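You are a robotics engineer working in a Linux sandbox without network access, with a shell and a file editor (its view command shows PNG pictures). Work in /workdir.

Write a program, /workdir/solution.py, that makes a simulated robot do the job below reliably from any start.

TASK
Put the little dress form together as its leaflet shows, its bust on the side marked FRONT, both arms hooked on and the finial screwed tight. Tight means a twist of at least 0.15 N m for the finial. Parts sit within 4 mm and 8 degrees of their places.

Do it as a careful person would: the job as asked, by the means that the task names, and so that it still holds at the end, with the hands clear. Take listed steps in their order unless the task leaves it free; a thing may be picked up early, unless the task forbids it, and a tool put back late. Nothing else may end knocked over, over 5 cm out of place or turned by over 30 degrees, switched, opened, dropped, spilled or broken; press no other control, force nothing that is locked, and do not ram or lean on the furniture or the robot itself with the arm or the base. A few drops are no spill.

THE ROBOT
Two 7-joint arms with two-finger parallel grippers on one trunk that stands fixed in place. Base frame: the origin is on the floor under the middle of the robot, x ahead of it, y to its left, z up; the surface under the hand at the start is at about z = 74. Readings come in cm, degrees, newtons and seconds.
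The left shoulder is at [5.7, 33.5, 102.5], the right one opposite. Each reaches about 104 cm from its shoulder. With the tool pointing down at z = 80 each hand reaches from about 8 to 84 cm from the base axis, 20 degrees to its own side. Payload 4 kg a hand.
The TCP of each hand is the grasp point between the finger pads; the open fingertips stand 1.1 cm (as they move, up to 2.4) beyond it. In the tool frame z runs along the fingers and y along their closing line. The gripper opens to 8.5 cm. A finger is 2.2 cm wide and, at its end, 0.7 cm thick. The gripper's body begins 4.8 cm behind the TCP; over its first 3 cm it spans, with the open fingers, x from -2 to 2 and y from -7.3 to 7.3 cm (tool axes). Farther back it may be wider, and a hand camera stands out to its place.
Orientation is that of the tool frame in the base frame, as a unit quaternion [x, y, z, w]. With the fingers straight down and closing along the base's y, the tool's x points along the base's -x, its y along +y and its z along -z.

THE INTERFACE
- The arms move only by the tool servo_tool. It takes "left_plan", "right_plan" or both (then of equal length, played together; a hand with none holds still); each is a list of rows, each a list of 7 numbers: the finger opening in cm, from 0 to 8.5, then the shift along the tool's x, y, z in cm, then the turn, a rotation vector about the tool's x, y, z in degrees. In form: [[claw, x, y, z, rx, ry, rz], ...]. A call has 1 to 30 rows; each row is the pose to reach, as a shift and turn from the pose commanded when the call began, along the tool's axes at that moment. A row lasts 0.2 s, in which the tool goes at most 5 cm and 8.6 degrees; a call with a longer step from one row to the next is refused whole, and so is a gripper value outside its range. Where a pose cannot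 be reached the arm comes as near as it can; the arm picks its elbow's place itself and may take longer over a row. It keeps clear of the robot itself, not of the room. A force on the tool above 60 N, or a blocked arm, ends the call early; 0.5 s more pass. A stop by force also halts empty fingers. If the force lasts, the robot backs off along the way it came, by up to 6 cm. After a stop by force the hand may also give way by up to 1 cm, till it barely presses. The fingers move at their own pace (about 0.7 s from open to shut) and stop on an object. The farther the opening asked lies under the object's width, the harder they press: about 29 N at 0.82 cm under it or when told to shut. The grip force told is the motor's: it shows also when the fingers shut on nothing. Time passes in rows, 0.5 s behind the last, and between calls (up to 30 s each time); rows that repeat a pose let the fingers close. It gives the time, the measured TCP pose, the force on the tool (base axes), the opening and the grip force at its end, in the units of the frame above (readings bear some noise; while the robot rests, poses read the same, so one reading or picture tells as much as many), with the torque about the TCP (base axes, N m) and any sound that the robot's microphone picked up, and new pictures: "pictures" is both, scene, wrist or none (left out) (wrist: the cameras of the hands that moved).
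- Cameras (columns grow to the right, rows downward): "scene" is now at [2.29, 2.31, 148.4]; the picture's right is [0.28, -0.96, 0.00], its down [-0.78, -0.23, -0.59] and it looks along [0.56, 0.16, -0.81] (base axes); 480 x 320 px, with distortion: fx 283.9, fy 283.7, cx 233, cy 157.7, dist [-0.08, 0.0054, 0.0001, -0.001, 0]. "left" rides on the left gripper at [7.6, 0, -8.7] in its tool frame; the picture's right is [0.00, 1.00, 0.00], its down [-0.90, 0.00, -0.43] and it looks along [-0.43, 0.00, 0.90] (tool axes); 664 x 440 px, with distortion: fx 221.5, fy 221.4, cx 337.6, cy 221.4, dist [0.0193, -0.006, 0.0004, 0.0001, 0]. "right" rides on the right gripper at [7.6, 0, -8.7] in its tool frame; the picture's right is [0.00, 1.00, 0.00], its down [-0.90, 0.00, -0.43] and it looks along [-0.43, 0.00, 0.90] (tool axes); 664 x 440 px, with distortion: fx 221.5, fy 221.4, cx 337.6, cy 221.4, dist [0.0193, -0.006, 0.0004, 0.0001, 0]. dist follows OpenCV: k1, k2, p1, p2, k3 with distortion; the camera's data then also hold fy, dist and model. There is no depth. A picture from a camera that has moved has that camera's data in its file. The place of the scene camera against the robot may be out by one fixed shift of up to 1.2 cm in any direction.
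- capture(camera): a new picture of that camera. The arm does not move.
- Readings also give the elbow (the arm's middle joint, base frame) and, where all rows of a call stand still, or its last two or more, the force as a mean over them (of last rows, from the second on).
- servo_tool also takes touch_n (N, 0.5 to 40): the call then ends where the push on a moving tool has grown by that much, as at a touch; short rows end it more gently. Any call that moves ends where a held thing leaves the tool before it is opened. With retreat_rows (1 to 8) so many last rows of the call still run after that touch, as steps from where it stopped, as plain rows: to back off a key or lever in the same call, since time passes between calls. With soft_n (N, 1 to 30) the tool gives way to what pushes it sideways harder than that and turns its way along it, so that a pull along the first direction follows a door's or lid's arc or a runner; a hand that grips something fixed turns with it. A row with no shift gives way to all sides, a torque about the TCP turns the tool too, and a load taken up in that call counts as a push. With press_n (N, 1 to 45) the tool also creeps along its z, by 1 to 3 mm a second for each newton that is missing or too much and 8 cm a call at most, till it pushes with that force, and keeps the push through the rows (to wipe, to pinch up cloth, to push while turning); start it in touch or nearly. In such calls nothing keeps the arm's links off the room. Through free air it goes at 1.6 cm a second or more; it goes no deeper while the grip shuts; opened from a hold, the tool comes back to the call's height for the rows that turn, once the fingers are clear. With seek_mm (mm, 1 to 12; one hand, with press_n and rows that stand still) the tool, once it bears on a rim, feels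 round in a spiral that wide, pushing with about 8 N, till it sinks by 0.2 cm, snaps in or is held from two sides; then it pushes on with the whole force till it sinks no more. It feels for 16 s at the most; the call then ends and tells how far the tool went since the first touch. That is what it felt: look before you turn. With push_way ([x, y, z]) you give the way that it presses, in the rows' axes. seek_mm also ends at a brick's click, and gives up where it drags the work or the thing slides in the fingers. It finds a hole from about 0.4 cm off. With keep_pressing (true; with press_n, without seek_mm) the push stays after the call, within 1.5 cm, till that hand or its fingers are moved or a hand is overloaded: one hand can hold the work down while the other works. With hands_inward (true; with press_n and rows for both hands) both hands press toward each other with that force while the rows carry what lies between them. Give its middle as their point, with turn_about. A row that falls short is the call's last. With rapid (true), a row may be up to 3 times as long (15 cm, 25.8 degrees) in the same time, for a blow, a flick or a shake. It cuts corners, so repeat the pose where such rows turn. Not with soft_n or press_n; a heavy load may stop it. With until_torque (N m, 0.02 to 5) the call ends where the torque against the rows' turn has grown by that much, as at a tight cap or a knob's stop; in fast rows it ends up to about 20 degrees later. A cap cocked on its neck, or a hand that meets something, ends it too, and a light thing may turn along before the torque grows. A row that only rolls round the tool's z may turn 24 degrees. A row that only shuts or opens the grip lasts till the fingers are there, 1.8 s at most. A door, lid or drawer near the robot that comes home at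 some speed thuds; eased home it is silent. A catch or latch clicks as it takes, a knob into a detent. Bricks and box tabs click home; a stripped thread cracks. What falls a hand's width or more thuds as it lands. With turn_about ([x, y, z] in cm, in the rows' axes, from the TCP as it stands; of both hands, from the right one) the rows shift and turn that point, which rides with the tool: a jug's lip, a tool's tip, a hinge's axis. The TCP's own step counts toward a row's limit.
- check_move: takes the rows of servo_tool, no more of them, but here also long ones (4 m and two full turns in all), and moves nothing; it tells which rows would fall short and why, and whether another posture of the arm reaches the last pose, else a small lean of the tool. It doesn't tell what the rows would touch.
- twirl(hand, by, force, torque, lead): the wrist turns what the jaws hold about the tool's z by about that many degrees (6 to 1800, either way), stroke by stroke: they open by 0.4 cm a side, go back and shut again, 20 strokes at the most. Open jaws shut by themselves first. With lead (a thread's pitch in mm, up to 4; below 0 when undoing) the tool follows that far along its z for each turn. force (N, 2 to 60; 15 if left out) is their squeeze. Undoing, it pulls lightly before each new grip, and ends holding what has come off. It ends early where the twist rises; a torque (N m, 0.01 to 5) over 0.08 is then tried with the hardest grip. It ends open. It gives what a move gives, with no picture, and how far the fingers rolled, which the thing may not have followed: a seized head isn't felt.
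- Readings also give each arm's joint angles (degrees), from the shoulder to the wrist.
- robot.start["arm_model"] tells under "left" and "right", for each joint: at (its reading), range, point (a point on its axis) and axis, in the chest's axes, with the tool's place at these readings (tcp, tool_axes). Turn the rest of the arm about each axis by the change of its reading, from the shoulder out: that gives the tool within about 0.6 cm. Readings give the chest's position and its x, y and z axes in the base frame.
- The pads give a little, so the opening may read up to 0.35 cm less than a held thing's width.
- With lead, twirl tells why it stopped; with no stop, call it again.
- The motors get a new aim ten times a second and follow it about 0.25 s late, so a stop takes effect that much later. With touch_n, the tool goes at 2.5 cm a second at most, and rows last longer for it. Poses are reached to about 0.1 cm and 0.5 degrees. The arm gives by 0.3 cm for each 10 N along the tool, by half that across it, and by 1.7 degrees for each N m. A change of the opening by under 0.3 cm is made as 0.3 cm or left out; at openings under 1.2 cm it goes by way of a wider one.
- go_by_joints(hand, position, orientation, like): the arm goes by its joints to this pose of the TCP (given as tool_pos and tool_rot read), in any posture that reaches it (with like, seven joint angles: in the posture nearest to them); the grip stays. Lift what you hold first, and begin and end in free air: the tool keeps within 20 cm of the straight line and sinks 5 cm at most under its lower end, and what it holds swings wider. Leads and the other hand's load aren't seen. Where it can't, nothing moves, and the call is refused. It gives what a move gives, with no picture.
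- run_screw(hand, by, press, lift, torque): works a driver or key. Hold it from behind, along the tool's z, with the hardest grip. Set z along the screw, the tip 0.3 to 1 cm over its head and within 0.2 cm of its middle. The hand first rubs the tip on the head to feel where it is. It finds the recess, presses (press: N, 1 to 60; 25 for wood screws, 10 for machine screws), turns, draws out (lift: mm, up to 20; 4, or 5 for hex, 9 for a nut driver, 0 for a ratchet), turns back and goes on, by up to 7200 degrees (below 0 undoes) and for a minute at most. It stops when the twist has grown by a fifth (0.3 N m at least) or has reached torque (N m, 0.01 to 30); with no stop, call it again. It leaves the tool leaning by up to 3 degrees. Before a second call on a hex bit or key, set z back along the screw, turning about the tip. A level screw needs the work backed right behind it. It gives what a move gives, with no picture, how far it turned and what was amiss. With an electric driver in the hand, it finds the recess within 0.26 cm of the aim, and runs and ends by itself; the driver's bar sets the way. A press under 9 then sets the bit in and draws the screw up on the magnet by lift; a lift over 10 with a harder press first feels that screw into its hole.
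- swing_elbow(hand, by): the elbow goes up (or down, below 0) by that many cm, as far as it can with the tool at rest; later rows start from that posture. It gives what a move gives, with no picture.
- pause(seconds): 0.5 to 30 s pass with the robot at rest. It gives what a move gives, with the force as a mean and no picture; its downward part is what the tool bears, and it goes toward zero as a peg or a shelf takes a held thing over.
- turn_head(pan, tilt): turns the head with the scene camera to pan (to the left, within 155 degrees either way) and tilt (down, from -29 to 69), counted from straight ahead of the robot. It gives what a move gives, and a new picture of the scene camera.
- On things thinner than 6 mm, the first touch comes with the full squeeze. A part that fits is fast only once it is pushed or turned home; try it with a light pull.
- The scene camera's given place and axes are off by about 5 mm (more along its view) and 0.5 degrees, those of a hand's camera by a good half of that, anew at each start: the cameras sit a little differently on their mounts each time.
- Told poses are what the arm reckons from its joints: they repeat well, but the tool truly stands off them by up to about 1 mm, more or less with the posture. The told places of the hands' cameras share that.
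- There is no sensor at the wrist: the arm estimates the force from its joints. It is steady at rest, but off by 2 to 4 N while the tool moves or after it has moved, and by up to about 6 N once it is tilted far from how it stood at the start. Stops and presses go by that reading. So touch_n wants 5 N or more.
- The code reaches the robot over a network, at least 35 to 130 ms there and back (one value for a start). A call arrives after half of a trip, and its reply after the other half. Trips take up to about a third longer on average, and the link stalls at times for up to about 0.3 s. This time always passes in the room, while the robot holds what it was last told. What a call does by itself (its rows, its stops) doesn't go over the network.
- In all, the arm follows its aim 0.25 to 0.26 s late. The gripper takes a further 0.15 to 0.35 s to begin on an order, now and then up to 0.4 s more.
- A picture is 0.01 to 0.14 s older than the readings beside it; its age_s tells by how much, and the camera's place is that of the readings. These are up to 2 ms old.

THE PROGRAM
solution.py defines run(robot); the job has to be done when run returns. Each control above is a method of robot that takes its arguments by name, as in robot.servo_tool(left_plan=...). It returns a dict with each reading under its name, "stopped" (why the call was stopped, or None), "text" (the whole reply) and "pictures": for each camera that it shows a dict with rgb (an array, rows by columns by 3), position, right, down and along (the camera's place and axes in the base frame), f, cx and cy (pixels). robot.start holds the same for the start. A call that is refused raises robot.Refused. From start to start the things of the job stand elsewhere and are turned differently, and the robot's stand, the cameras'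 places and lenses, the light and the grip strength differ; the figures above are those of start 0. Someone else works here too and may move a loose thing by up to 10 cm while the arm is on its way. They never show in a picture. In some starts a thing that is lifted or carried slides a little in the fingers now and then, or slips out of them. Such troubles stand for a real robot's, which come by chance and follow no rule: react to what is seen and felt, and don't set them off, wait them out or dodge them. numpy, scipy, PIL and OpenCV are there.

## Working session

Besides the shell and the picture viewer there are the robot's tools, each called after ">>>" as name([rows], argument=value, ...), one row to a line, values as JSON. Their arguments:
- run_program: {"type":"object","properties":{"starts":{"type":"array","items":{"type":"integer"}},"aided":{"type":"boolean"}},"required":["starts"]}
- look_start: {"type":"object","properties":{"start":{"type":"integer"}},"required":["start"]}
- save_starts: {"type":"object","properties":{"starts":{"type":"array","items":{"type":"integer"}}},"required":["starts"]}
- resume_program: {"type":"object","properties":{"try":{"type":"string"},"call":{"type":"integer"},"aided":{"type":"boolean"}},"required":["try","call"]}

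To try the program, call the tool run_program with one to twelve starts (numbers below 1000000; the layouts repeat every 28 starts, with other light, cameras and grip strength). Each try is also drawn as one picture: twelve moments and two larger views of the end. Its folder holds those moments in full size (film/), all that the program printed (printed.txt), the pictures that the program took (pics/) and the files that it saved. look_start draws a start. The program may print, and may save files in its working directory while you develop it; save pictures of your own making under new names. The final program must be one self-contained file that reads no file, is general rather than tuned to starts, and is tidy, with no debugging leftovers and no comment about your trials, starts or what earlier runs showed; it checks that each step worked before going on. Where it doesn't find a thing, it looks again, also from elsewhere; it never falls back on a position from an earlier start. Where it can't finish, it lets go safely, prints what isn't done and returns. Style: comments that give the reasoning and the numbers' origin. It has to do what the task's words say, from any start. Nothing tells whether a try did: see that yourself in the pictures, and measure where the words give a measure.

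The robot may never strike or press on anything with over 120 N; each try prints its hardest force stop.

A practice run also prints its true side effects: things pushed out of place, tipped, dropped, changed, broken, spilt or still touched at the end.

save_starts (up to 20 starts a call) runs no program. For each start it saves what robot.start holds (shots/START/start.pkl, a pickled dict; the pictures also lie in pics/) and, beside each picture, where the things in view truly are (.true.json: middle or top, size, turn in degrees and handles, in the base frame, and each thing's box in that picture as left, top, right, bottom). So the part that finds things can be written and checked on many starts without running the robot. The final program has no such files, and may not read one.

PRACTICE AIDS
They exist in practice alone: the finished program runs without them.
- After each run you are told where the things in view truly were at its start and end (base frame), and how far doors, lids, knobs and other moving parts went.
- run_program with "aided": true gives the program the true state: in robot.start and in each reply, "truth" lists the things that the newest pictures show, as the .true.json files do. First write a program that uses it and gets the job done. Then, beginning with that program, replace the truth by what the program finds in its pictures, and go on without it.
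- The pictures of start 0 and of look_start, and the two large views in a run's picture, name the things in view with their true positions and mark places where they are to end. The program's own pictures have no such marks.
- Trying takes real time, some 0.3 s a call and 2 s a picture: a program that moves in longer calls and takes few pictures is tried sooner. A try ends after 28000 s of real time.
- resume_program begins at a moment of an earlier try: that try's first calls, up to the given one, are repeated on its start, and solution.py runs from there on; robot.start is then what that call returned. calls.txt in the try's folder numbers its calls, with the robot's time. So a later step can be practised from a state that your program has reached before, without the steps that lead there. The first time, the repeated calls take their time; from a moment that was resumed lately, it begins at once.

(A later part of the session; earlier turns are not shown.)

```bash
cd /workdir; cat src/14_kit.py src/20_view.py
```

```text
# ---------------------------------------------------------------- the kit
# Sizes come from fitting these shapes to close-up pictures of the parts. Each part's frame stands
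# as in the finished form: z up, x towards FRONT, the origin in the middle of its underside.

FOOT_TOP = 2.6
TENON, COLLAR, SHAFT, POLE_TOP = 1.85, 6.23, 21.4, 23.2     # heights on the pole
HIP_TOP, WAIST_TOP, BUST_TOP, CAP_TOP = 4.6, 2.6, 8.0, 1.0
SOCKET_Y, SOCKET_TOP = 3.88, 5.65                            # on the bust
PEG, LIMB_Y = 1.38, 1.51    # an arm's origin is the root of its peg; the limb hangs at +y


def section(rows, breaks=(), power=2.5):
    """A padded section from its (height, half depth, half width) rows, with the pole's hole."""
    rings = [ring(z, rx, ry, power if ry > 2 else 2.0) for z, rx, ry in rows]
    return stack(FABRIC, rings, breaks) + hole(square(rows[-1][0], 0.58))


def bust_pieces():
    pieces = section([(0, 2.22, 3.13), (1.35, 2.5, 3.4), (2.65, 2.57, 3.48), (4.15, 2.31, 3.4), (5.45, 1.79, 3.25),
                      (6.25, 1.49, 2.79), (6.95, 1.35, 1.58), (7.25, 1.3, 1.38), (BUST_TOP, 1.3, 1.33)], [6])
    for s in (-1, 1):
        aside = np.array([0, s * SOCKET_Y, 0])
        pieces += [(BRASS, box((-0.54, 0.54), (-0.54, 0.54), (4.05, SOCKET_TOP)) + aside)]
        pieces += hole(square(SOCKET_TOP, 0.4) + aside)
        breast = [ring(0, 1.45 * r, r, count=12)[:, ::-1] + (x, s * 1.35, 2.7)
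                  for x, r in ((1.8, 1.45), (2.75, 0.75), (3.08, 0.25))]
        pieces += stack(FABRIC, breast)
    return pieces


def arm_pieces():
    limb = [(-9.42, 0.3), (-9.17, 0.58), (-7, 0.66), (-5, 0.76), (-3.8, 0.77), (-1.5, 0.89), (0.15, 0.9), (0.87, 0.3)]
    shoulder = np.vstack([box((-0.78, 0.78), (-0.49, LIMB_Y), (0, 0.74)), box((-0.4, 0.4), (0.4, 0.8), (0.92,))])
    return (stack(FABRIC, [ring(z, r, count=20) + (0, LIMB_Y, 0) for z, r in limb], [4]) + [(FABRIC, shoulder)]
            + stack(BRASS, [square(-PEG, 0.18), square(0.18 - PEG, 0.31), square(0, 0.31)]))


SHAPES = {
    "foot": Solid(turned(WOOD, [(0, 5.66), (0.2, 5.72), (0.96, 5.78), (1.33, 5.4)], count=48)
                  + turned(WOOD, [(1.33, 2.3), (1.6, 1.9), (FOOT_TOP, 1.85)], [1]) + hole(square(FOOT_TOP, 0.64))
                  + [(BRASS, box((3.08, 4.7), (-2, 2), (1.33, 1.36)))]),       # the FRONT plate
    "pole": Solid(stack(STEEL, [square(0, 0.35), square(0.15, 0.49), square(TENON, 0.49)])
                  + turned(WOOD, [(TENON, 1.2), (2.25, 1.2), (2.63, 0.79), (3.67, 1.11), (5.01, 0.79),
                                  (5.62, 1.74), (COLLAR, 1.74)], [2, 4], 24)
                  + stack(STEEL, [square(COLLAR, 0.49), square(SHAFT - 0.2, 0.49), square(SHAFT, 0.3)])
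                  + turned(STEEL, [(SHAFT, 0.24), (POLE_TOP - 0.2, 0.24), (POLE_TOP, 0.1)], count=12)),
    "hip": Solid(section([(0, 2.55, 3.89), (1, 2.64, 4.06), (2, 2.63, 4.08), (3.3, 2.49, 3.76),
                          (HIP_TOP, 2.18, 3.17)])),
    "waist": Solid(section([(0, 2.18, 3.13), (1.3, 2.01, 2.87), (WAIST_TOP, 2.18, 3.13)], [1], 2.42)),
    "bust": Solid(bust_pieces()),
    "arm": Solid(arm_pieces()),
    "cap": Solid(turned(WOOD, [(0, 1.41), (CAP_TOP, 1.41)]) + hole(ring(CAP_TOP, 0.35, count=16))),
    "finial": Solid(turned(BRASS, [(0, 0.88), (0.3, 0.88), (0.6, 0.68), (1.22, 1.23), (1.93, 1.23), (2.3, 1.08),
                                   (2.9, 0.27)], [2])),
}

# The turn about its own z after which a part looks the same (0: any turn).
SYMMETRY = {"foot": 360, "pole": 90, "hip": 180, "waist": 180, "bust": 360, "arm": 360, "cap": 0, "finial": 0}

# The leaflet's order. For each kind: the part that takes it, and its place on that part.
ORDER = ("pole", "hip", "waist", "bust", "arm 1", "arm 2", "cap", "finial")
HEIGHTS = np.cumsum([COLLAR, HIP_TOP, WAIST_TOP, BUST_TOP, CAP_TOP])
SEATS = {kind: ("pole", shift(z=z)) for kind, z in zip(("hip", "waist", "bust", "cap", "finial"), HEIGHTS)}
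SEATS.update(pole=("foot", shift(z=FOOT_TOP - TENON)), arm=("bust", shift(0, SOCKET_Y, SOCKET_TOP)))


def way_in(kind):
    """How far a part goes down from first meeting its host to its seat."""
    return {"pole": TENON, "arm": PEG}.get(kind) or POLE_TOP - SEATS[kind][1][2, 3]


# The ways in which a part rests on the table, each as the direction in its frame that points down.
STANDING = (0, 0, -1)
RESTS = {"pole": [(1, 0, 0.085)], "arm": [(1, -0.115, -0.034), (-1, -0.115, -0.034)]}


def resting(kind, down):
    """The pose of a part that rests that way up on the plane z = 0, its middle over the origin."""
    pose = np.eye(4)
    pose[:3, :3] = Rotation.align_vectors([-UP], [unit(down)])[0].as_matrix()
    x, y, _ = put(pose, SHAPES[kind].middle)
    return shift(-x, -y, -put(pose, SHAPES[kind].points)[:, 2].min()) @ pose


# A grasp: the tool's pose in the part's frame, the part's width there, how much it is disliked,
# and whether the part can be put in its place with it.
Grasp = namedtuple("Grasp", "tool width cost final")


def grasps(frame, width, behind, heads, styles):
    """Grasps from the +z side of `frame`, whose z axis runs through the places that are gripped.

    The pads' lowest corners come to its plane z = 0, `behind` short of that axis. Each style is
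    (tilt, flip, cost, final). Grasps with which the hand would run into the part are left to the
    collision check.
    """
    return [Grasp(frame @ turn(z=head) @ shift(x=-(behind if tilt else PAD)) @ lean(0, tilt, flip)
                  @ shift(x=PAD if flip else -PAD, z=-fingertip(width)), width, cost, final)
            for head in heads for tilt, flip, cost, final in styles]


def carrying(tilts):
    """Styles that only serve to move a part: the more upright the hand, the better."""
    return [(tilt, flip, tilt / 30, False) for tilt in tilts for flip in ((False, True) if tilt else (False,))]


ALL_ROUND = range(0, 360, 15)
# The pole must pass the box on the hand's back, which takes a tilt of 40 degrees or more, with
# the camera on the other side.
SLIDING = [(44, False, 0, True), (52, False, 1, True)]
GRASPS = {
    "pole": sum((grasps(turn(z=roll) @ shift(0.95, 0, z) @ turn(y=-90), 1.0, 0.3, [180],
                        [(45, True, 0.0 + extra, True), (35, True, 0.4 + extra, True), (22, True, 1.2 + extra, True)])
                 + grasps(turn(z=roll) @ shift(0.95, 0, z) @ turn(y=-90), 1.0, 0.6, [0, 180], carrying((0, 20, 40)))
                 for roll in (0, 90, 180, 270) for z, extra in ((11.5, 0), (13.5, 0.6), (9.5, 0.6))), []),
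    "hip": grasps(shift(z=0.35), 5.3, 0.2, [90, -90], SLIDING) + grasps(shift(z=0.7), 5.3, 0.5, [90, -90], carrying((0, 20, 35))),
    "waist": grasps(shift(z=0.3), 4.4, -0.2, [90, -90], SLIDING) + grasps(shift(z=0.3), 4.4, 0.2, [90, -90], carrying((0, 20, 35))),
    "bust": grasps(shift(z=7.15), 2.65, 0.5, range(0, 360, 15),
                   [(0, False, 0.3, True), (15, False, 0, True), (15, True, 0.3, True), (28, False, 0.3, True),
                    (28, True, 0.6, True), (40, False, 1.2, True)]),
    "arm": sum((grasps(turn(y=-90 * s) @ shift(s * z, LIMB_Y, -0.55), 1.55, 0.5, [0, 180], carrying((0, 20, 40)))
                for s in (1, -1) for z in (-5.0,)), [])
           + grasps(shift(0, LIMB_Y, -1.9), 1.8, 0.4, [-90], [(50, True, 0, True), (35, True, 0.2, True), (50, False, 0.5, True)]),
    "cap": grasps(shift(z=0.15), 2.8, 0.5, ALL_ROUND,
                  [(0, False, 0.2, True), (15, False, 0, True), (15, True, 0.2, True), (28, False, 0.5, True),
                   (28, True, 0.7, True)]),
    "finial": grasps(shift(z=0.6), 2.45, 0.7, ALL_ROUND,
                     [(0, False, 0, True), (15, False, 0.3, True), (15, True, 0.5, True), (28, False, 0.8, True),
                      (28, True, 1.0, True)]),
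}


class Thing:
    """A part of the kit, and what is known of it."""

    def __init__(self, name, kind):
        self.name, self.kind, self.solid = name, kind, SHAPES[kind]
        self.pose = None                # in the base frame, when last seen; None while it is lost or held
        self.fitted = kind == "foot"    # it is part of the form

    @property
    def middle(self):
        return put(self.pose, self.solid.middle)


# ---------------------------------------------------------------- pictures

# Colours as (least, most) of log red/green, log blue/green and log green, each taken against the
# table's colour in the same picture, which cancels exposure and colour cast. Read off close-ups.
COLOURS = np.array([
    [(0.13, 0.27), (-0.16, 0.05), (-0.8, 0.6)],     # fabric
    [(0.27, 1.2), (-0.35, 0.2), (-2.5, -0.15)],     # dark wood
    [(0.1, 0.9), (-3.0, -0.35), (-1.5, 0.6)],       # brass
    [(0.08, 0.22), (0.04, 0.25), (-1.0, 0.9)],      # steel
    [(-0.5, 1.0), (-1.0, 0.6), (-5.0, -0.8)],       # a hole
    [(-0.2, 0.3), (-0.2, 0.35), (-5.0, -0.7)],      # the black fingers
    [(-0.06, 0.035), (-0.07, 0.06), (-1.1, 0.5)],   # the table, lit or in shade
])


def resemblance(relative, material):
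    """How much colours, divided by the table's, look like a material (0 to 1)."""
    log = np.log(np.maximum(relative, 0.02))
    value = np.stack([log[..., 0] - log[..., 1], log[..., 2] - log[..., 1], log[..., 1]], -1)
    limits = COLOURS[np.asarray(material, int)]
    if limits.ndim == 3:
        limits = limits[:, None]
    beyond = np.maximum(0, np.maximum(limits[..., 0] - value, value - limits[..., 1]))
    return np.exp(-((beyond / (0.05, 0.08, 0.25)) ** 2).sum(-1))


def table_colour(rgb):
    """The colour of the table: the middle one of the greenest large part of a picture."""
    small = cv2.resize(rgb, None, fx=0.125, fy=0.125, interpolation=cv2.INTER_AREA).reshape(-1, 3)
    small = small[small[:, 1] > 0.55 * np.percentile(small[:, 1], 70)] + 1
    green = np.log(small[:, 1] / small[:, 0])
    return np.median(small[green > np.percentile(green, 96) - 0.05], axis=0)


class View:
    """One picture, with the camera's data. `mount` is the shared correction of its camera."""

    def __init__(self, picture, mount, tool=None, opening=OPEN):
        self.rgb = picture["rgb"].astype(np.float32)
        self.cloth = table_colour(self.rgb)
        told = np.column_stack([picture["right"], picture["down"], picture["along"]])
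        self.told = shift(*picture["position"])
        self.told[:3, :3] = Rotation.from_matrix(told).as_matrix()
        self.focus = np.array([picture["f"], picture["fy"]])
        self.centre = np.array([picture["cx"], picture["cy"]])
        self.dist = np.asarray(picture["dist"], float)
        self.mount, self.tool, self.opening = mount, tool, opening
        self.drift = np.zeros(6)    # a correction for this one picture: the arm is told to 1 mm only
        self.hides = []             # (solid, pose) of the hands, which may stand in front

    @property
    def pose(self):
        return self.told @ from_six(self.mount + self.drift)

    def to_pixels(self, flat):
        """Pixels of points on the plane one unit before the lens (OpenCV's lens model)."""
        k1, k2, p1, p2, k3 = self.dist
        x, y = flat[..., 0], flat[..., 1]
        r = x * x + y * y
        grow = 1 + r * (k1 + r * (k2 + r * k3))
        return np.stack([x * grow + 2 * p1 * x * y + p2 * (r + 2 * x * x),
                         y * grow + p1 * (r + 2 * y * y) + 2 * p2 * x * y], -1) * self.focus + self.centre

    def to_flat(self, pixels):
        flat = (pixels - self.centre) / self.focus
        for _ in range(6):
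            flat = flat + (pixels - self.to_pixels(flat)) / self.focus
        return flat

    def project(self, points, border=2):
        """Pixels of points of the base frame, and which of them are in the picture."""
        seen = put(inv(self.pose), points)
        flat = seen[..., :2] / np.maximum(seen[..., 2:], 1e-3)
        pixels = self.to_pixels(np.clip(flat, -1.8, 1.8))
        size = np.array(self.rgb.shape[1::-1])
        return pixels, (seen[..., 2] > 1) & ((pixels >= border) & (pixels < size - 1 - border)).all(-1)

    def rays(self, flat):
        rays = np.c_[flat, np.ones(len(flat))] @ self.pose[:3, :3].T
        return rays / np.linalg.norm(rays, axis=1)[:, None]

    def at_height(self, pixels, z):
        """Where the sight lines of these pixels reach the height z."""
        rays, eye = self.rays(self.to_flat(np.atleast_2d(pixels))), self.pose[:3, 3]
        return eye + rays * ((z - eye[2]) / np.minimum(rays[:, 2], -1e-3))[:, None]

    def cast(self, flat, things):
        """Depth, material and index of the first of `things` on each sight line."""
        rays, eye = self.rays(flat), self.pose[:3, 3]
        depth, material, index = np.full(len(rays), np.inf), np.full(len(rays), -1), np.full(len(rays), -1)
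        for k, (solid, pose) in enumerate(things):
            d, m = solid.hit(put(inv(pose), eye), rays @ pose[:3, :3])
            first = d < depth
            depth[first], material[first], index[first] = d[first], m[first], k
        return depth, material, index

    def sample(self, image, pixels):
        pixels = np.asarray(pixels, np.float32)
        return np.stack([ndimage.map_coordinates(layer, [pixels[..., 1], pixels[..., 0]], order=1, mode="nearest")
                         for layer in np.moveaxis(np.atleast_3d(image), 2, 0)], -1)


def outline(view, solid, pose, others, spacing=2.5):
    """The points of a solid's outline that the view ought to show as edges.

    Gives the points in the solid's frame, their outward directions in the picture, their
    materials, and the pieces' corners that they lie between.
    """
    in_camera = inv(view.pose) @ pose
    found = []
    for k, corners in enumerate(solid.corners):
        seen = put(in_camera, corners)
        if seen[:, 2].min() < 0.5:
            continue
        flat = seen[:, :2] / seen[:, 2:]
        a = cv2.convexHull(flat.astype(np.float32) * 200, returnPoints=False)[:, 0]
        b = np.roll(a, -1)
        side = flat[b] - flat[a]
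        length = np.linalg.norm(side, axis=1) + 1e-12
        run = np.r_[0, np.cumsum(length)]
        count = int(np.clip(run[-1] * view.focus[0] / spacing, 8, 400))
        at = (np.arange(count) + 0.5) * run[-1] / count
        e = np.searchsorted(run, at) - 1
        t = (at - run[e]) / length[e]
        t = t * seen[a[e], 2] / (t * seen[a[e], 2] + (1 - t) * seen[b[e], 2])    # undo the perspective
        found.append(np.c_[corners[a[e]] + t[:, None] * (corners[b[e]] - corners[a[e]]),
                           side[e, 1] / length[e], -side[e, 0] / length[e],
                           np.full(count, solid.materials[k]), np.full(count, k), a[e], b[e], t])
    found = np.vstack(found) if found else np.zeros((0, 10))
    found = found[view.project(put(pose, found[:, :3]), border=6)[1]]
    seen, normal, material = put(in_camera, found[:, :3]), found[:, 3:5], found[:, 5]
    flat, distance = seen[:, :2] / seen[:, 2:], np.linalg.norm(seen, axis=1)
    things = [(solid, pose), *others, *view.hides]
    # An edge shows if its own material lies inside it, and something else, farther off, outside.
    keep = np.ones(len(found), bool)
    for step in (-2.0, -0.7, 0.7, 2.5):
        rows = np.flatnonzero(keep)
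        depth, met, index = view.cast(flat[rows] + normal[rows] * step / view.focus[0], things)
        if step < 0:
            keep[rows] = (index == 0) & (met == material[rows])
        else:
            slack = 0.25 + 3 * step * distance[rows] / view.focus[0]
            keep[rows] = (met != material[rows]) & (depth > distance[rows] - slack)
    return found[keep]


# Brightness edges also come from shadows, so the two colour differences count three times as much.
OPPONENT = np.array([[0.35, 0.45, 0.2], [3.0, -3.0, 0.0], [-0.75, -0.75, 1.5]]).T


def find_edges(view, pixels, normal, material, reach):
    """How far out along its normal each outline point's edge is seen (px), and how clearly (0 to 1)."""
    steps = np.arange(-reach - 3, reach + 3.01, 0.5)
    along = np.c_[-normal[:, 1], normal[:, 0]]
    line = pixels[:, None] + steps[:, None] * normal[:, None]
    colour = sum(view.sample(view.rgb, line + s * along[:, None]) for s in (-1.0, 0.0, 1.0)) / 3
    fitting = resemblance(colour / view.cloth, material)
    value = colour @ OPPONENT
    n = len(steps) - 12
    inner, outer = (sum(value[:, k:k + n] for k in ks) / 3 for ks in ((3, 4, 5), (7, 8, 9)))
    strength = np.linalg.norm(outer - inner, axis=2)
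    inside, outside = (sum(fitting[:, k:k + n] for k in ks) / 3 for ks in ((1, 2, 3), (9, 10, 11)))
    score = np.sqrt(strength) * (0.1 + inside) * (1.3 - outside) * np.exp(-0.5 * (steps[6:-6] / reach) ** 2)
    peak = np.ones_like(score, bool)
    peak[:, 1:] &= strength[:, 1:] >= strength[:, :-1]
    peak[:, :-1] &= strength[:, :-1] >= strength[:, 1:]
    peak[:, [0, -1]] = False
    best, rows = (score * peak).argmax(1).clip(1, n - 2), np.arange(len(score))
    low, top, high = (strength[rows, best + k] for k in (-1, 0, 1))
    offset = steps[6 + best] + 0.25 * (high - low) / np.maximum(2 * top - low - high, 1e-3)
    clear = peak[rows, best] * np.clip((top / view.cloth[1] - 0.05) / 0.12, 0, 1)
    return offset.clip(-reach, reach), clear * np.clip(0.2 + 1.6 * inside[rows, best], 0, 1)
```

```bash
cd /workdir; cat src/22_fit.py src/24_survey.py src/30_chain.py
```

```text
# ---------------------------------------------------------------- fitting shapes to pictures

class Fit:
    """A solid whose pose is sought near `pose`.

    It may shift along and turn about the axes of the frame `about`, by `slack` (six standard
    deviations). `support` is then the share of its outline that was found where it belongs,
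    `seen` the length of that outline in sample points.
    """

    def __init__(self, solid, pose, about, slack):
        self.solid, self.start, self.about = solid, clean(pose), clean(about)
        self.slack = np.asarray(slack, float)
        self.change = np.zeros(6)
        self.support, self.seen = 0.0, 0

    @property
    def pose(self):
        return self.about @ from_six(self.change) @ inv(self.about) @ self.start


EDGE_NOISE = 2.0    # px; far above the true scatter, since neighbouring points err together
MOUNT_SLACK = np.array([0.3, 0.3, 0.5, 0.35, 0.35, 0.35])   # how far off a hand's camera may be told
DRIFT_SLACK = np.array([0.12, 0.12, 0.12, 0.1, 0.1, 0.1])   # and how far one arm from the other


def edge_rows(view, solid, pose, others, reach):
    """Outline points in the base frame, their misses and weights, and the miss per cm of shift."""
    found = outline(view, solid, pose, others)
    points, normal = put(pose, found[:, :3]), found[:, 3:5]
    if not len(points):
        return points, np.zeros(0), np.zeros(0), points
    miss, weight = find_edges(view, view.project(points)[0], normal, found[:, 5], reach)
    seen = put(inv(view.pose), points)
    slope = np.c_[normal, -(normal * seen[:, :2]).sum(1) / seen[:, 2]] * view.focus[0] / seen[:, 2:]
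    return points, miss, weight, slope @ view.pose[:3, :3].T


def motion_columns(frame, points, slope):
    """The change of the misses with a shift along and a turn about the axes of `frame`."""
    slope = slope @ frame[:3, :3]
    return np.c_[slope, np.radians(np.cross(put(inv(frame), points), slope))]


def adjust(fits, views, reaches, others=(), mounts=(), drifts=()):
    """Moves the fits, and these mounts and drifts, till the outlines lie on the pictures' edges.

    One round for each of `reaches`, the distance in px within which edges are sought. For a
    mount the open finger pads count too: they tie the camera to the hand.
    """
    cameras = [*mounts, *drifts]
    count = len(fits) + len(cameras)
    slack = np.concatenate([fit.slack for fit in fits] + [MOUNT_SLACK] * len(mounts) + [DRIFT_SLACK] * len(drifts))
    for reach in reaches:
        blocks, misses, weights, owners = [], [], [], []
        for view in views:
            own = [k for k, camera in enumerate(cameras, len(fits)) if camera is view.mount or camera is view.drift]
            for k in range(-1 if own and mounts else 0, len(fits)):
                if k < 0:
                    hides, view.hides = view.hides, [(hand_at(view.opening, with_pads=False, with_camera=False), view.tool)]
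                    points, miss, weight, slope = edge_rows(view, Solid(pads(view.opening)), view.tool, (), reach)
                    view.hides = hides
                else:
                    rest = [(f.solid, f.pose) for f in fits if f is not fits[k]]
                    points, miss, weight, slope = edge_rows(view, fits[k].solid, fits[k].pose, [*rest, *others], reach)
                block = np.zeros((len(miss), count, 6))
                if k >= 0:
                    block[:, k] = motion_columns(fits[k].about @ shift(*fits[k].change[:3]), points, slope)
                if own:
                    block[:, own[0]] = -motion_columns(view.pose, points, slope)
                blocks.append(block.reshape(len(miss), 6 * count))
                misses.append(miss), weights.append(weight), owners.append(np.full(len(miss), k))
        slopes, miss, weight, owner = map(np.concatenate, (blocks, misses, weights, owners))
        now = np.concatenate([fit.change for fit in fits] + cameras)
        step = np.zeros(6 * count)
        for width in np.geomspace(reach, max(0.6, 0.22 * reach), 6):      # ever harder on stray edges
            w = weight / (1 + ((miss - slopes @ step) / width) ** 2) ** 2 / EDGE_NOISE ** 2
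            step = np.linalg.solve(slopes.T @ (slopes * w[:, None]) + np.diag(slack ** -2),
                                   slopes.T @ (w * miss) - now / slack ** 2)
        good = (np.abs(miss - slopes @ step) < 1.0) & (weight > 0.25)
        for k, fit in enumerate(fits):
            fit.change += step[6 * k:6 * k + 6]
            fit.seen = int((owner == k).sum())
            fit.support = good[owner == k].sum() / (fit.seen + 3)
        for k, camera in enumerate(cameras, len(fits)):
            camera += step[6 * k:6 * k + 6]


def on_table(kind, pose, loose=1.0):
    """A fit for a part on the table. Long parts may lie rolled, or with an end on something."""
    solid = SHAPES[kind]
    middle = put(pose, solid.middle)
    spin = 12 * loose if SYMMETRY[kind] else 0.01
    if pose[2, 2] > 0.95:
        return Fit(solid, pose, shift(*middle), [loose, loose, 0.05, 0.05, 0.05, spin])
    about = shift(*middle) @ turn(z=heading(pose[:3, 2]))
    return Fit(solid, pose, about, [loose, loose, 0.2, 0.5 if kind == "pole" else 3, 1.5, 12 * loose])


# ---------------------------------------------------------------- finding things on the table

CELL = 0.4
GRID_X, GRID_Y = np.arange(26, 100, CELL), np.arange(-76, 72, CELL)
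PART_LEVELS = (0.6, 1.5, 2.2, 3.8, 5.5, 7.4)        # heights over the table at which shapes are compared
LEVELS = (0.0, *PART_LEVELS, 10, 13, 16, 20)


class Hull:
    """What the views show of the space over the table, level by level.

    A place is empty if any view sees the table's colour through it. `full` is 1 elsewhere,
    `looks[material]` tells how much a place looks like that material in the views that see it.
    """

    def __init__(self, views, table, screens=()):
        self.table = table
        x, y = np.meshgrid(GRID_X, GRID_Y, indexing="ij")
        self.places = np.stack([np.stack([x, y, np.full_like(x, table + h)], -1) for h in LEVELS])
        shape = self.places.shape[:3]
        self.full, self.count, looks = np.ones(shape), np.zeros(shape), np.zeros((4, *shape))
        for view in views:
            relative = cv2.GaussianBlur(view.rgb, (0, 0), 0.8) / view.cloth
            layers = np.dstack([resemblance(relative, m) for m in (FABRIC, WOOD, BRASS, STEEL, CLOTH)])
            layers[..., 4] = cv2.erode(cv2.GaussianBlur(layers[..., 4], (0, 0), 0.7), np.ones((2, 2)))
            pixels, inside = view.project(self.places)
            column, row = np.round(pixels[inside]).astype(int).T
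            inside[inside] = free = ~covered(view, [*view.hides, *screens], 4)[row, column]
            values = layers[row[free], column[free]]
            self.full[inside] = np.minimum(self.full[inside], 1 - values[:, 4])
            looks[:, inside] += values[:, :4].T
            self.count[inside] += 1
        self.looks = looks / np.maximum(self.count, 1)

    def near(self, solid, pose, margin):
        """The cells over which a solid lies, or comes within `margin` of."""
        mask = np.ones(self.full.shape[1:], bool)
        i, j = np.round((put(pose, solid.skin)[:, :2] - (GRID_X[0], GRID_Y[0])) / CELL).astype(int).T
        mask[i.clip(0, len(GRID_X) - 1), j.clip(0, len(GRID_Y) - 1)] = False
        return ndimage.distance_transform_edt(mask) * CELL <= margin

    def matches(self, kind, allowed, taken):
        """The likeliest poses of a part, best first, with its middle over `allowed` cells.

        A pose scores for cells inside the shape that are full and of the right material, and
        loses for full cells just around it. Cells that are `taken` by other parts do neither.
        """
        solid, found = SHAPES[kind], []
        rows, columns = (np.flatnonzero(allowed.any(axis)) for axis in (1, 0))
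        if not len(rows):
            return []
        half = int(solid.radius / CELL) + 5
        window = np.s_[max(0, rows[0] - half):rows[-1] + half, max(0, columns[0] - half):columns[-1] + half]
        span = np.arange(-half, half + 1) * CELL
        full = (self.full * (self.count > 0) * ~taken)[(slice(None), *window)].astype(np.float32)
        for down in RESTS.get(kind, [STANDING]):
            rest, pairs, inner, outer = resting(kind, down), [], 0, 0
            for level, h in enumerate(PART_LEVELS, 1):
                points = put(inv(rest), np.array(list(itertools.product(span, span, [h]))))
                distance = solid.distance(points).reshape(len(span), -1)
                if distance.min() > 0:
                    continue
                for material in set(solid.materials) - {DARK}:
                    inside = solid.distance(points, material=material).reshape(distance.shape) <= 0.05
                    if inside.any():
                        pairs.append((full[level] * (0.3 + 0.7 * self.looks[material, level][window]), inside, True))
                        inner += inside.sum()
                around = (ndimage.distance_transform_edt(distance > 0.05) * CELL - 1.0) ** 2 < 0.25
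                pairs.append((full[level], around, False))
                outer += around.sum()
            period = 360 if down != STANDING else SYMMETRY[kind] or 1
            for yaw in np.arange(0, period, 4 if kind == "pole" else 12):
                spin = cv2.getRotationMatrix2D((half, half), float(yaw), 1.0)
                score = sum(cv2.filter2D(image.astype(np.float32), -1,
                                         cv2.warpAffine(mask.astype(np.float32), spin, mask.shape), borderType=0)
                            / (inner if inside else -1.6 * outer) for image, mask, inside in pairs)
                score = np.where(allowed[window], score, -1)
                for _ in range(2):
                    i, j = np.unravel_index(score.argmax(), score.shape)
                    place = self.places[0][window][i, j]
                    found.append((float(score[i, j]), shift(*place) @ turn(z=yaw) @ rest))
                    score[max(0, i - 6):i + 7, max(0, j - 6):j + 7] = -1
        best = []
        for score, pose in sorted(found, key=lambda f: -f[0]):
            if score > 0.15 and len(best) < 6 and all(
                    np.linalg.norm(put(pose, solid.middle) - put(p, solid.middle)) > 2 or gap(pose, p)[1] > 40
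                    for _, p in best):
                best.append((score, pose))
        return best


def covered(view, things, margin):
    """The pixels that these solids cover, or come within `margin` px of."""
    mask = np.zeros(view.rgb.shape[:2], np.uint8)
    for solid, pose in things:
        for corners in solid.corners:
            seen = put(inv(view.pose) @ pose, corners)
            if (seen[:, 2] > 0.3).sum() > 2:
                flat = seen[:, :2] / np.maximum(seen[:, 2:], 0.3)
                pixels = flat * view.focus + view.centre        # the lens bends by less than the margin
                cv2.fillConvexPoly(mask, cv2.convexHull(np.round(pixels).astype(np.int32)), 1)
    return cv2.dilate(mask, np.ones((2 * margin + 1,) * 2, np.uint8)) > 0


def best_views(views, point, count):
    """The views that show a place largest and clear of the hands."""
    def remoteness(view):
        pixel, inside = view.project(point[None], border=12)
        if not inside[0] or view.cast(view.to_flat(pixel), view.hides)[0][0] < np.inf:
            return np.inf
        sight = point - view.pose[:3, 3]
        return np.linalg.norm(sight) / (0.5 + max(0, -unit(sight)[2]))
    return [view for view in sorted(views, key=remoteness)[:count] if remoteness(view) < np.inf]


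def search(kind, hull, views, allowed, others):
    """The best fit of a part among the hull's matches, or None if none is borne out by its edges."""
    taken = np.zeros_like(allowed)
    for solid, pose in others:
        taken |= hull.near(solid, pose, 0.3)
    best, best_score = None, 0
    matches = hull.matches(kind, allowed & ~taken, taken)
    for score, pose in matches:
        fit = on_table(kind, pose)
        seeing = best_views(views, put(pose, fit.solid.middle), 3)
        if seeing and score > 0.6 * matches[0][0]:
            adjust([fit], seeing, (6, 4, 3, 2), others)
            if fit.support > 0.45 and fit.support + 0.5 * score > best_score:
                best, best_score = fit, fit.support + 0.5 * score
    return best


class Room:
    """The table's height and bounds, and whatever stands on it that is not of the kit."""

    LEAFLET_SLOPE = np.radians(60)      # the leaflets lean back at 52 degrees to the table; this is safe

    def __init__(self, hull):
        self.table = hull.table
        blocked = hull.full[0] > 0.5
        middle_x, middle_y = (GRID_X > 35) & (GRID_X < 72), np.abs(GRID_Y + 10) < 45
        rows = ndimage.minimum_filter1d(blocked[:, middle_y].mean(1), 9, origin=-4)
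        columns = blocked[middle_x].mean(0)
        self.back = min(GRID_X[(rows > 0.45) & (GRID_X > 70)], default=GRID_X[-1])
        self.left = min(GRID_Y[(columns > 0.9) & (GRID_Y > 30)], default=GRID_Y[-1])
        self.cells = ((GRID_X > 30) & (GRID_X < self.back - 0.8))[:, None] & (GRID_Y < self.left - 1.5)
        self.clutter = np.zeros((0, 3))

    def note_clutter(self, hull, parts):
        """Keeps what is full in the hull and is no known part, as points to stay clear of."""
        strange = self.cells.copy()
        for solid, pose in parts:
            strange &= ~hull.near(solid, pose, 1.7)
        full = np.logical_and.accumulate(hull.full[1:] > 0.6, axis=0) & strange
        full &= ndimage.binary_opening(full[0], np.ones((3, 3)))
        rim = full & ~ndimage.binary_erosion(full, np.ones((3, 5, 5)), border_value=0)
        rim[:, ::2] = rim[:, :, ::2] = False
        points = hull.places[1:][rim]
        self.clutter = np.vstack([points, points + 0.7 * UP])

    def distance(self, points):
        """Of each point: the distance from the table, and from the wall and the leaflets."""
        x, y, z = np.moveaxis(points, -1, 0)
        behind = (self.back - x) * np.sin(self.LEAFLET_SLOPE) + (z - self.table) * np.cos(self.LEAFLET_SLOPE)
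        return z - self.table, np.minimum(behind, self.left - y)


# ---------------------------------------------------------------- the arms' joints

class Chain:
    """The kinematics of one arm, from robot.start["arm_model"]."""

    def __init__(self, start, hand):
        model, axes, chest = start["arm_model"][hand], np.array(start["chest axes"]), start["chest position"]
        self.side, self.zero = SIDE[hand], np.array(model["at"])
        self.low, self.high = np.array(model["range"]).T
        self.points = np.array(model["point"]) @ axes + chest
        self.axes = np.array([unit(a) for a in np.array(model["axis"]) @ axes])
        self.tool = shift(*(np.array(model["tcp"]) @ axes + chest))
        self.tool[:3, :3] = Rotation.from_matrix((np.array(model["tool_axes"]) @ axes).T).as_matrix()
        self.cross = np.array([np.cross(np.eye(3), a) for a in self.axes])
        self.wrist = put(inv(self.tool), self.points[5])

    def forward(self, joints):
        """For rows of joint angles: the tool's poses, and the joints' points and axes."""
        angles = np.radians(np.atleast_2d(joints) - self.zero)[..., None, None]
        turns = np.eye(3) + np.sin(angles) * self.cross + (1 - np.cos(angles)) * (self.cross @ self.cross)
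        pose, points, axes = np.tile(np.eye(4), (len(turns), 1, 1)), [], []
        for k in range(7):
            points.append(pose[:, :3, :3] @ self.points[k] + pose[:, :3, 3])
            axes.append(pose[:, :3, :3] @ self.axes[k])
            pose[:, :3, :3] = pose[:, :3, :3] @ turns[:, k]
            pose[:, :3, 3] = points[k] - pose[:, :3, :3] @ self.points[k]
        return pose @ self.tool, np.stack(points, 1), np.stack(axes, 1)

    def solve(self, goal, seeds, rounds):
        """Joint angles that reach a pose with the least motion from each seed, as the arm does."""
        joints = np.array(seeds, float, ndmin=2)
        for _ in range(rounds):
            poses, points, axes = self.forward(joints)
            turning = Rotation.from_matrix(goal[:3, :3] @ poses[:, :3, :3].transpose(0, 2, 1)).as_rotvec()
            error = np.c_[goal[:3, 3] - poses[:, :3, 3], 30 * turning]      # a radian weighs as 30 cm
            if np.abs(error).max() < 0.01:
                break
            slopes = np.concatenate([np.cross(axes, poses[:, None, :3, 3] - points), 30 * axes], 2)
            step = np.degrees(slopes @ np.linalg.solve(slopes.transpose(0, 2, 1) @ slopes + 2 * np.eye(6),
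                                                       error[..., None]))[..., 0]
            joints += step * np.minimum(1, 35 / (np.abs(step).max(1, keepdims=True) + 1e-9))
            joints[:, 1::2] = joints[:, 1::2].clip(self.low[1::2], self.high[1::2])
        return joints, np.linalg.norm(error, axis=1) < 0.08

    def strain(self, goal):
        """A quick guess of how awkward a pose is, from the wrist's place; inf if out of reach.

        Upper arm and forearm span 73.5 cm. A hand that points back at its own shoulder is awkward.
        """
        line = put(goal, self.wrist) - self.points[1]
        span = np.linalg.norm(line)
        if not 30 < span < 72.6:
            return np.inf
        return ((max(0, span - 66) / 5) ** 2 + (max(0, 42 - span) / 8) ** 2
                + (max(0, angle(line, goal[:3, 2]) - 100) / 20) ** 2)

    def postures(self, goal):
        """Postures that reach a pose with the elbow up and the wrist bent the usual way, best first."""
        line = put(goal, self.wrist) - self.points[1]
        seeds = np.array([[-self.side * heading(line) + 0.7 * swing, 40, swing, 75, roll, 65, 0]
                          for swing in (-50, -20, 15) for roll in (-70, 0, 70)])
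        tools = self.forward(seeds)[0]
        seeds[:, 6] = [np.degrees(np.arctan2(t[:3, 1] @ goal[:3, 0] - t[:3, 0] @ goal[:3, 1],
                                             t[:3, 0] @ goal[:3, 0] + t[:3, 1] @ goal[:3, 1])) for t in tools]
        seeds[:, 6] *= np.sign(self.axes[6] @ self.tool[:3, 2])
        joints, reached = self.solve(goal, seeds, 25)
        joints[:, ::2] = (joints[:, ::2] + 180) % 360 - 180
        joints = joints[reached & (joints[:, 5] > 12) & (np.abs(joints[:, 4]) < 150) & self.within(joints)]
        room = np.minimum(joints - self.low, self.high - joints)
        cost = (((np.maximum(0, 35 - room) / 15) ** 2).sum(1) + ((joints[:, 2] + 20) / 45) ** 2
                + (joints[:, 4] / 120) ** 2 + (np.maximum(0, 35 - joints[:, 5]) / 15) ** 2)
        return joints[np.argsort(cost)]

    def within(self, joints):
        return (np.minimum(joints - self.low, self.high - joints) > (4, 4, 4, 7, 4, 2, 5)).all(-1)

    def follow(self, joints, poses):
        """The postures along a row of poses, or None if a joint runs out on the way."""
        path = []
        for pose in poses:
            (joints,), (reached,) = self.solve(pose, joints, 8)
            if not (reached and self.within(joints)):
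                return None
            path.append(joints)


def between(start, goal, step=4.0, twist=8.0):
    """Poses along the straight way to a goal, at most `step` cm and `twist` degrees apart."""
    change = six(inv(start) @ goal)
    count = max(1, int(np.ceil(max(np.linalg.norm(change[:3]) / step, np.linalg.norm(change[3:]) / twist))))
    return [start @ from_six(change * k / count) for k in range(1, count + 1)]
```

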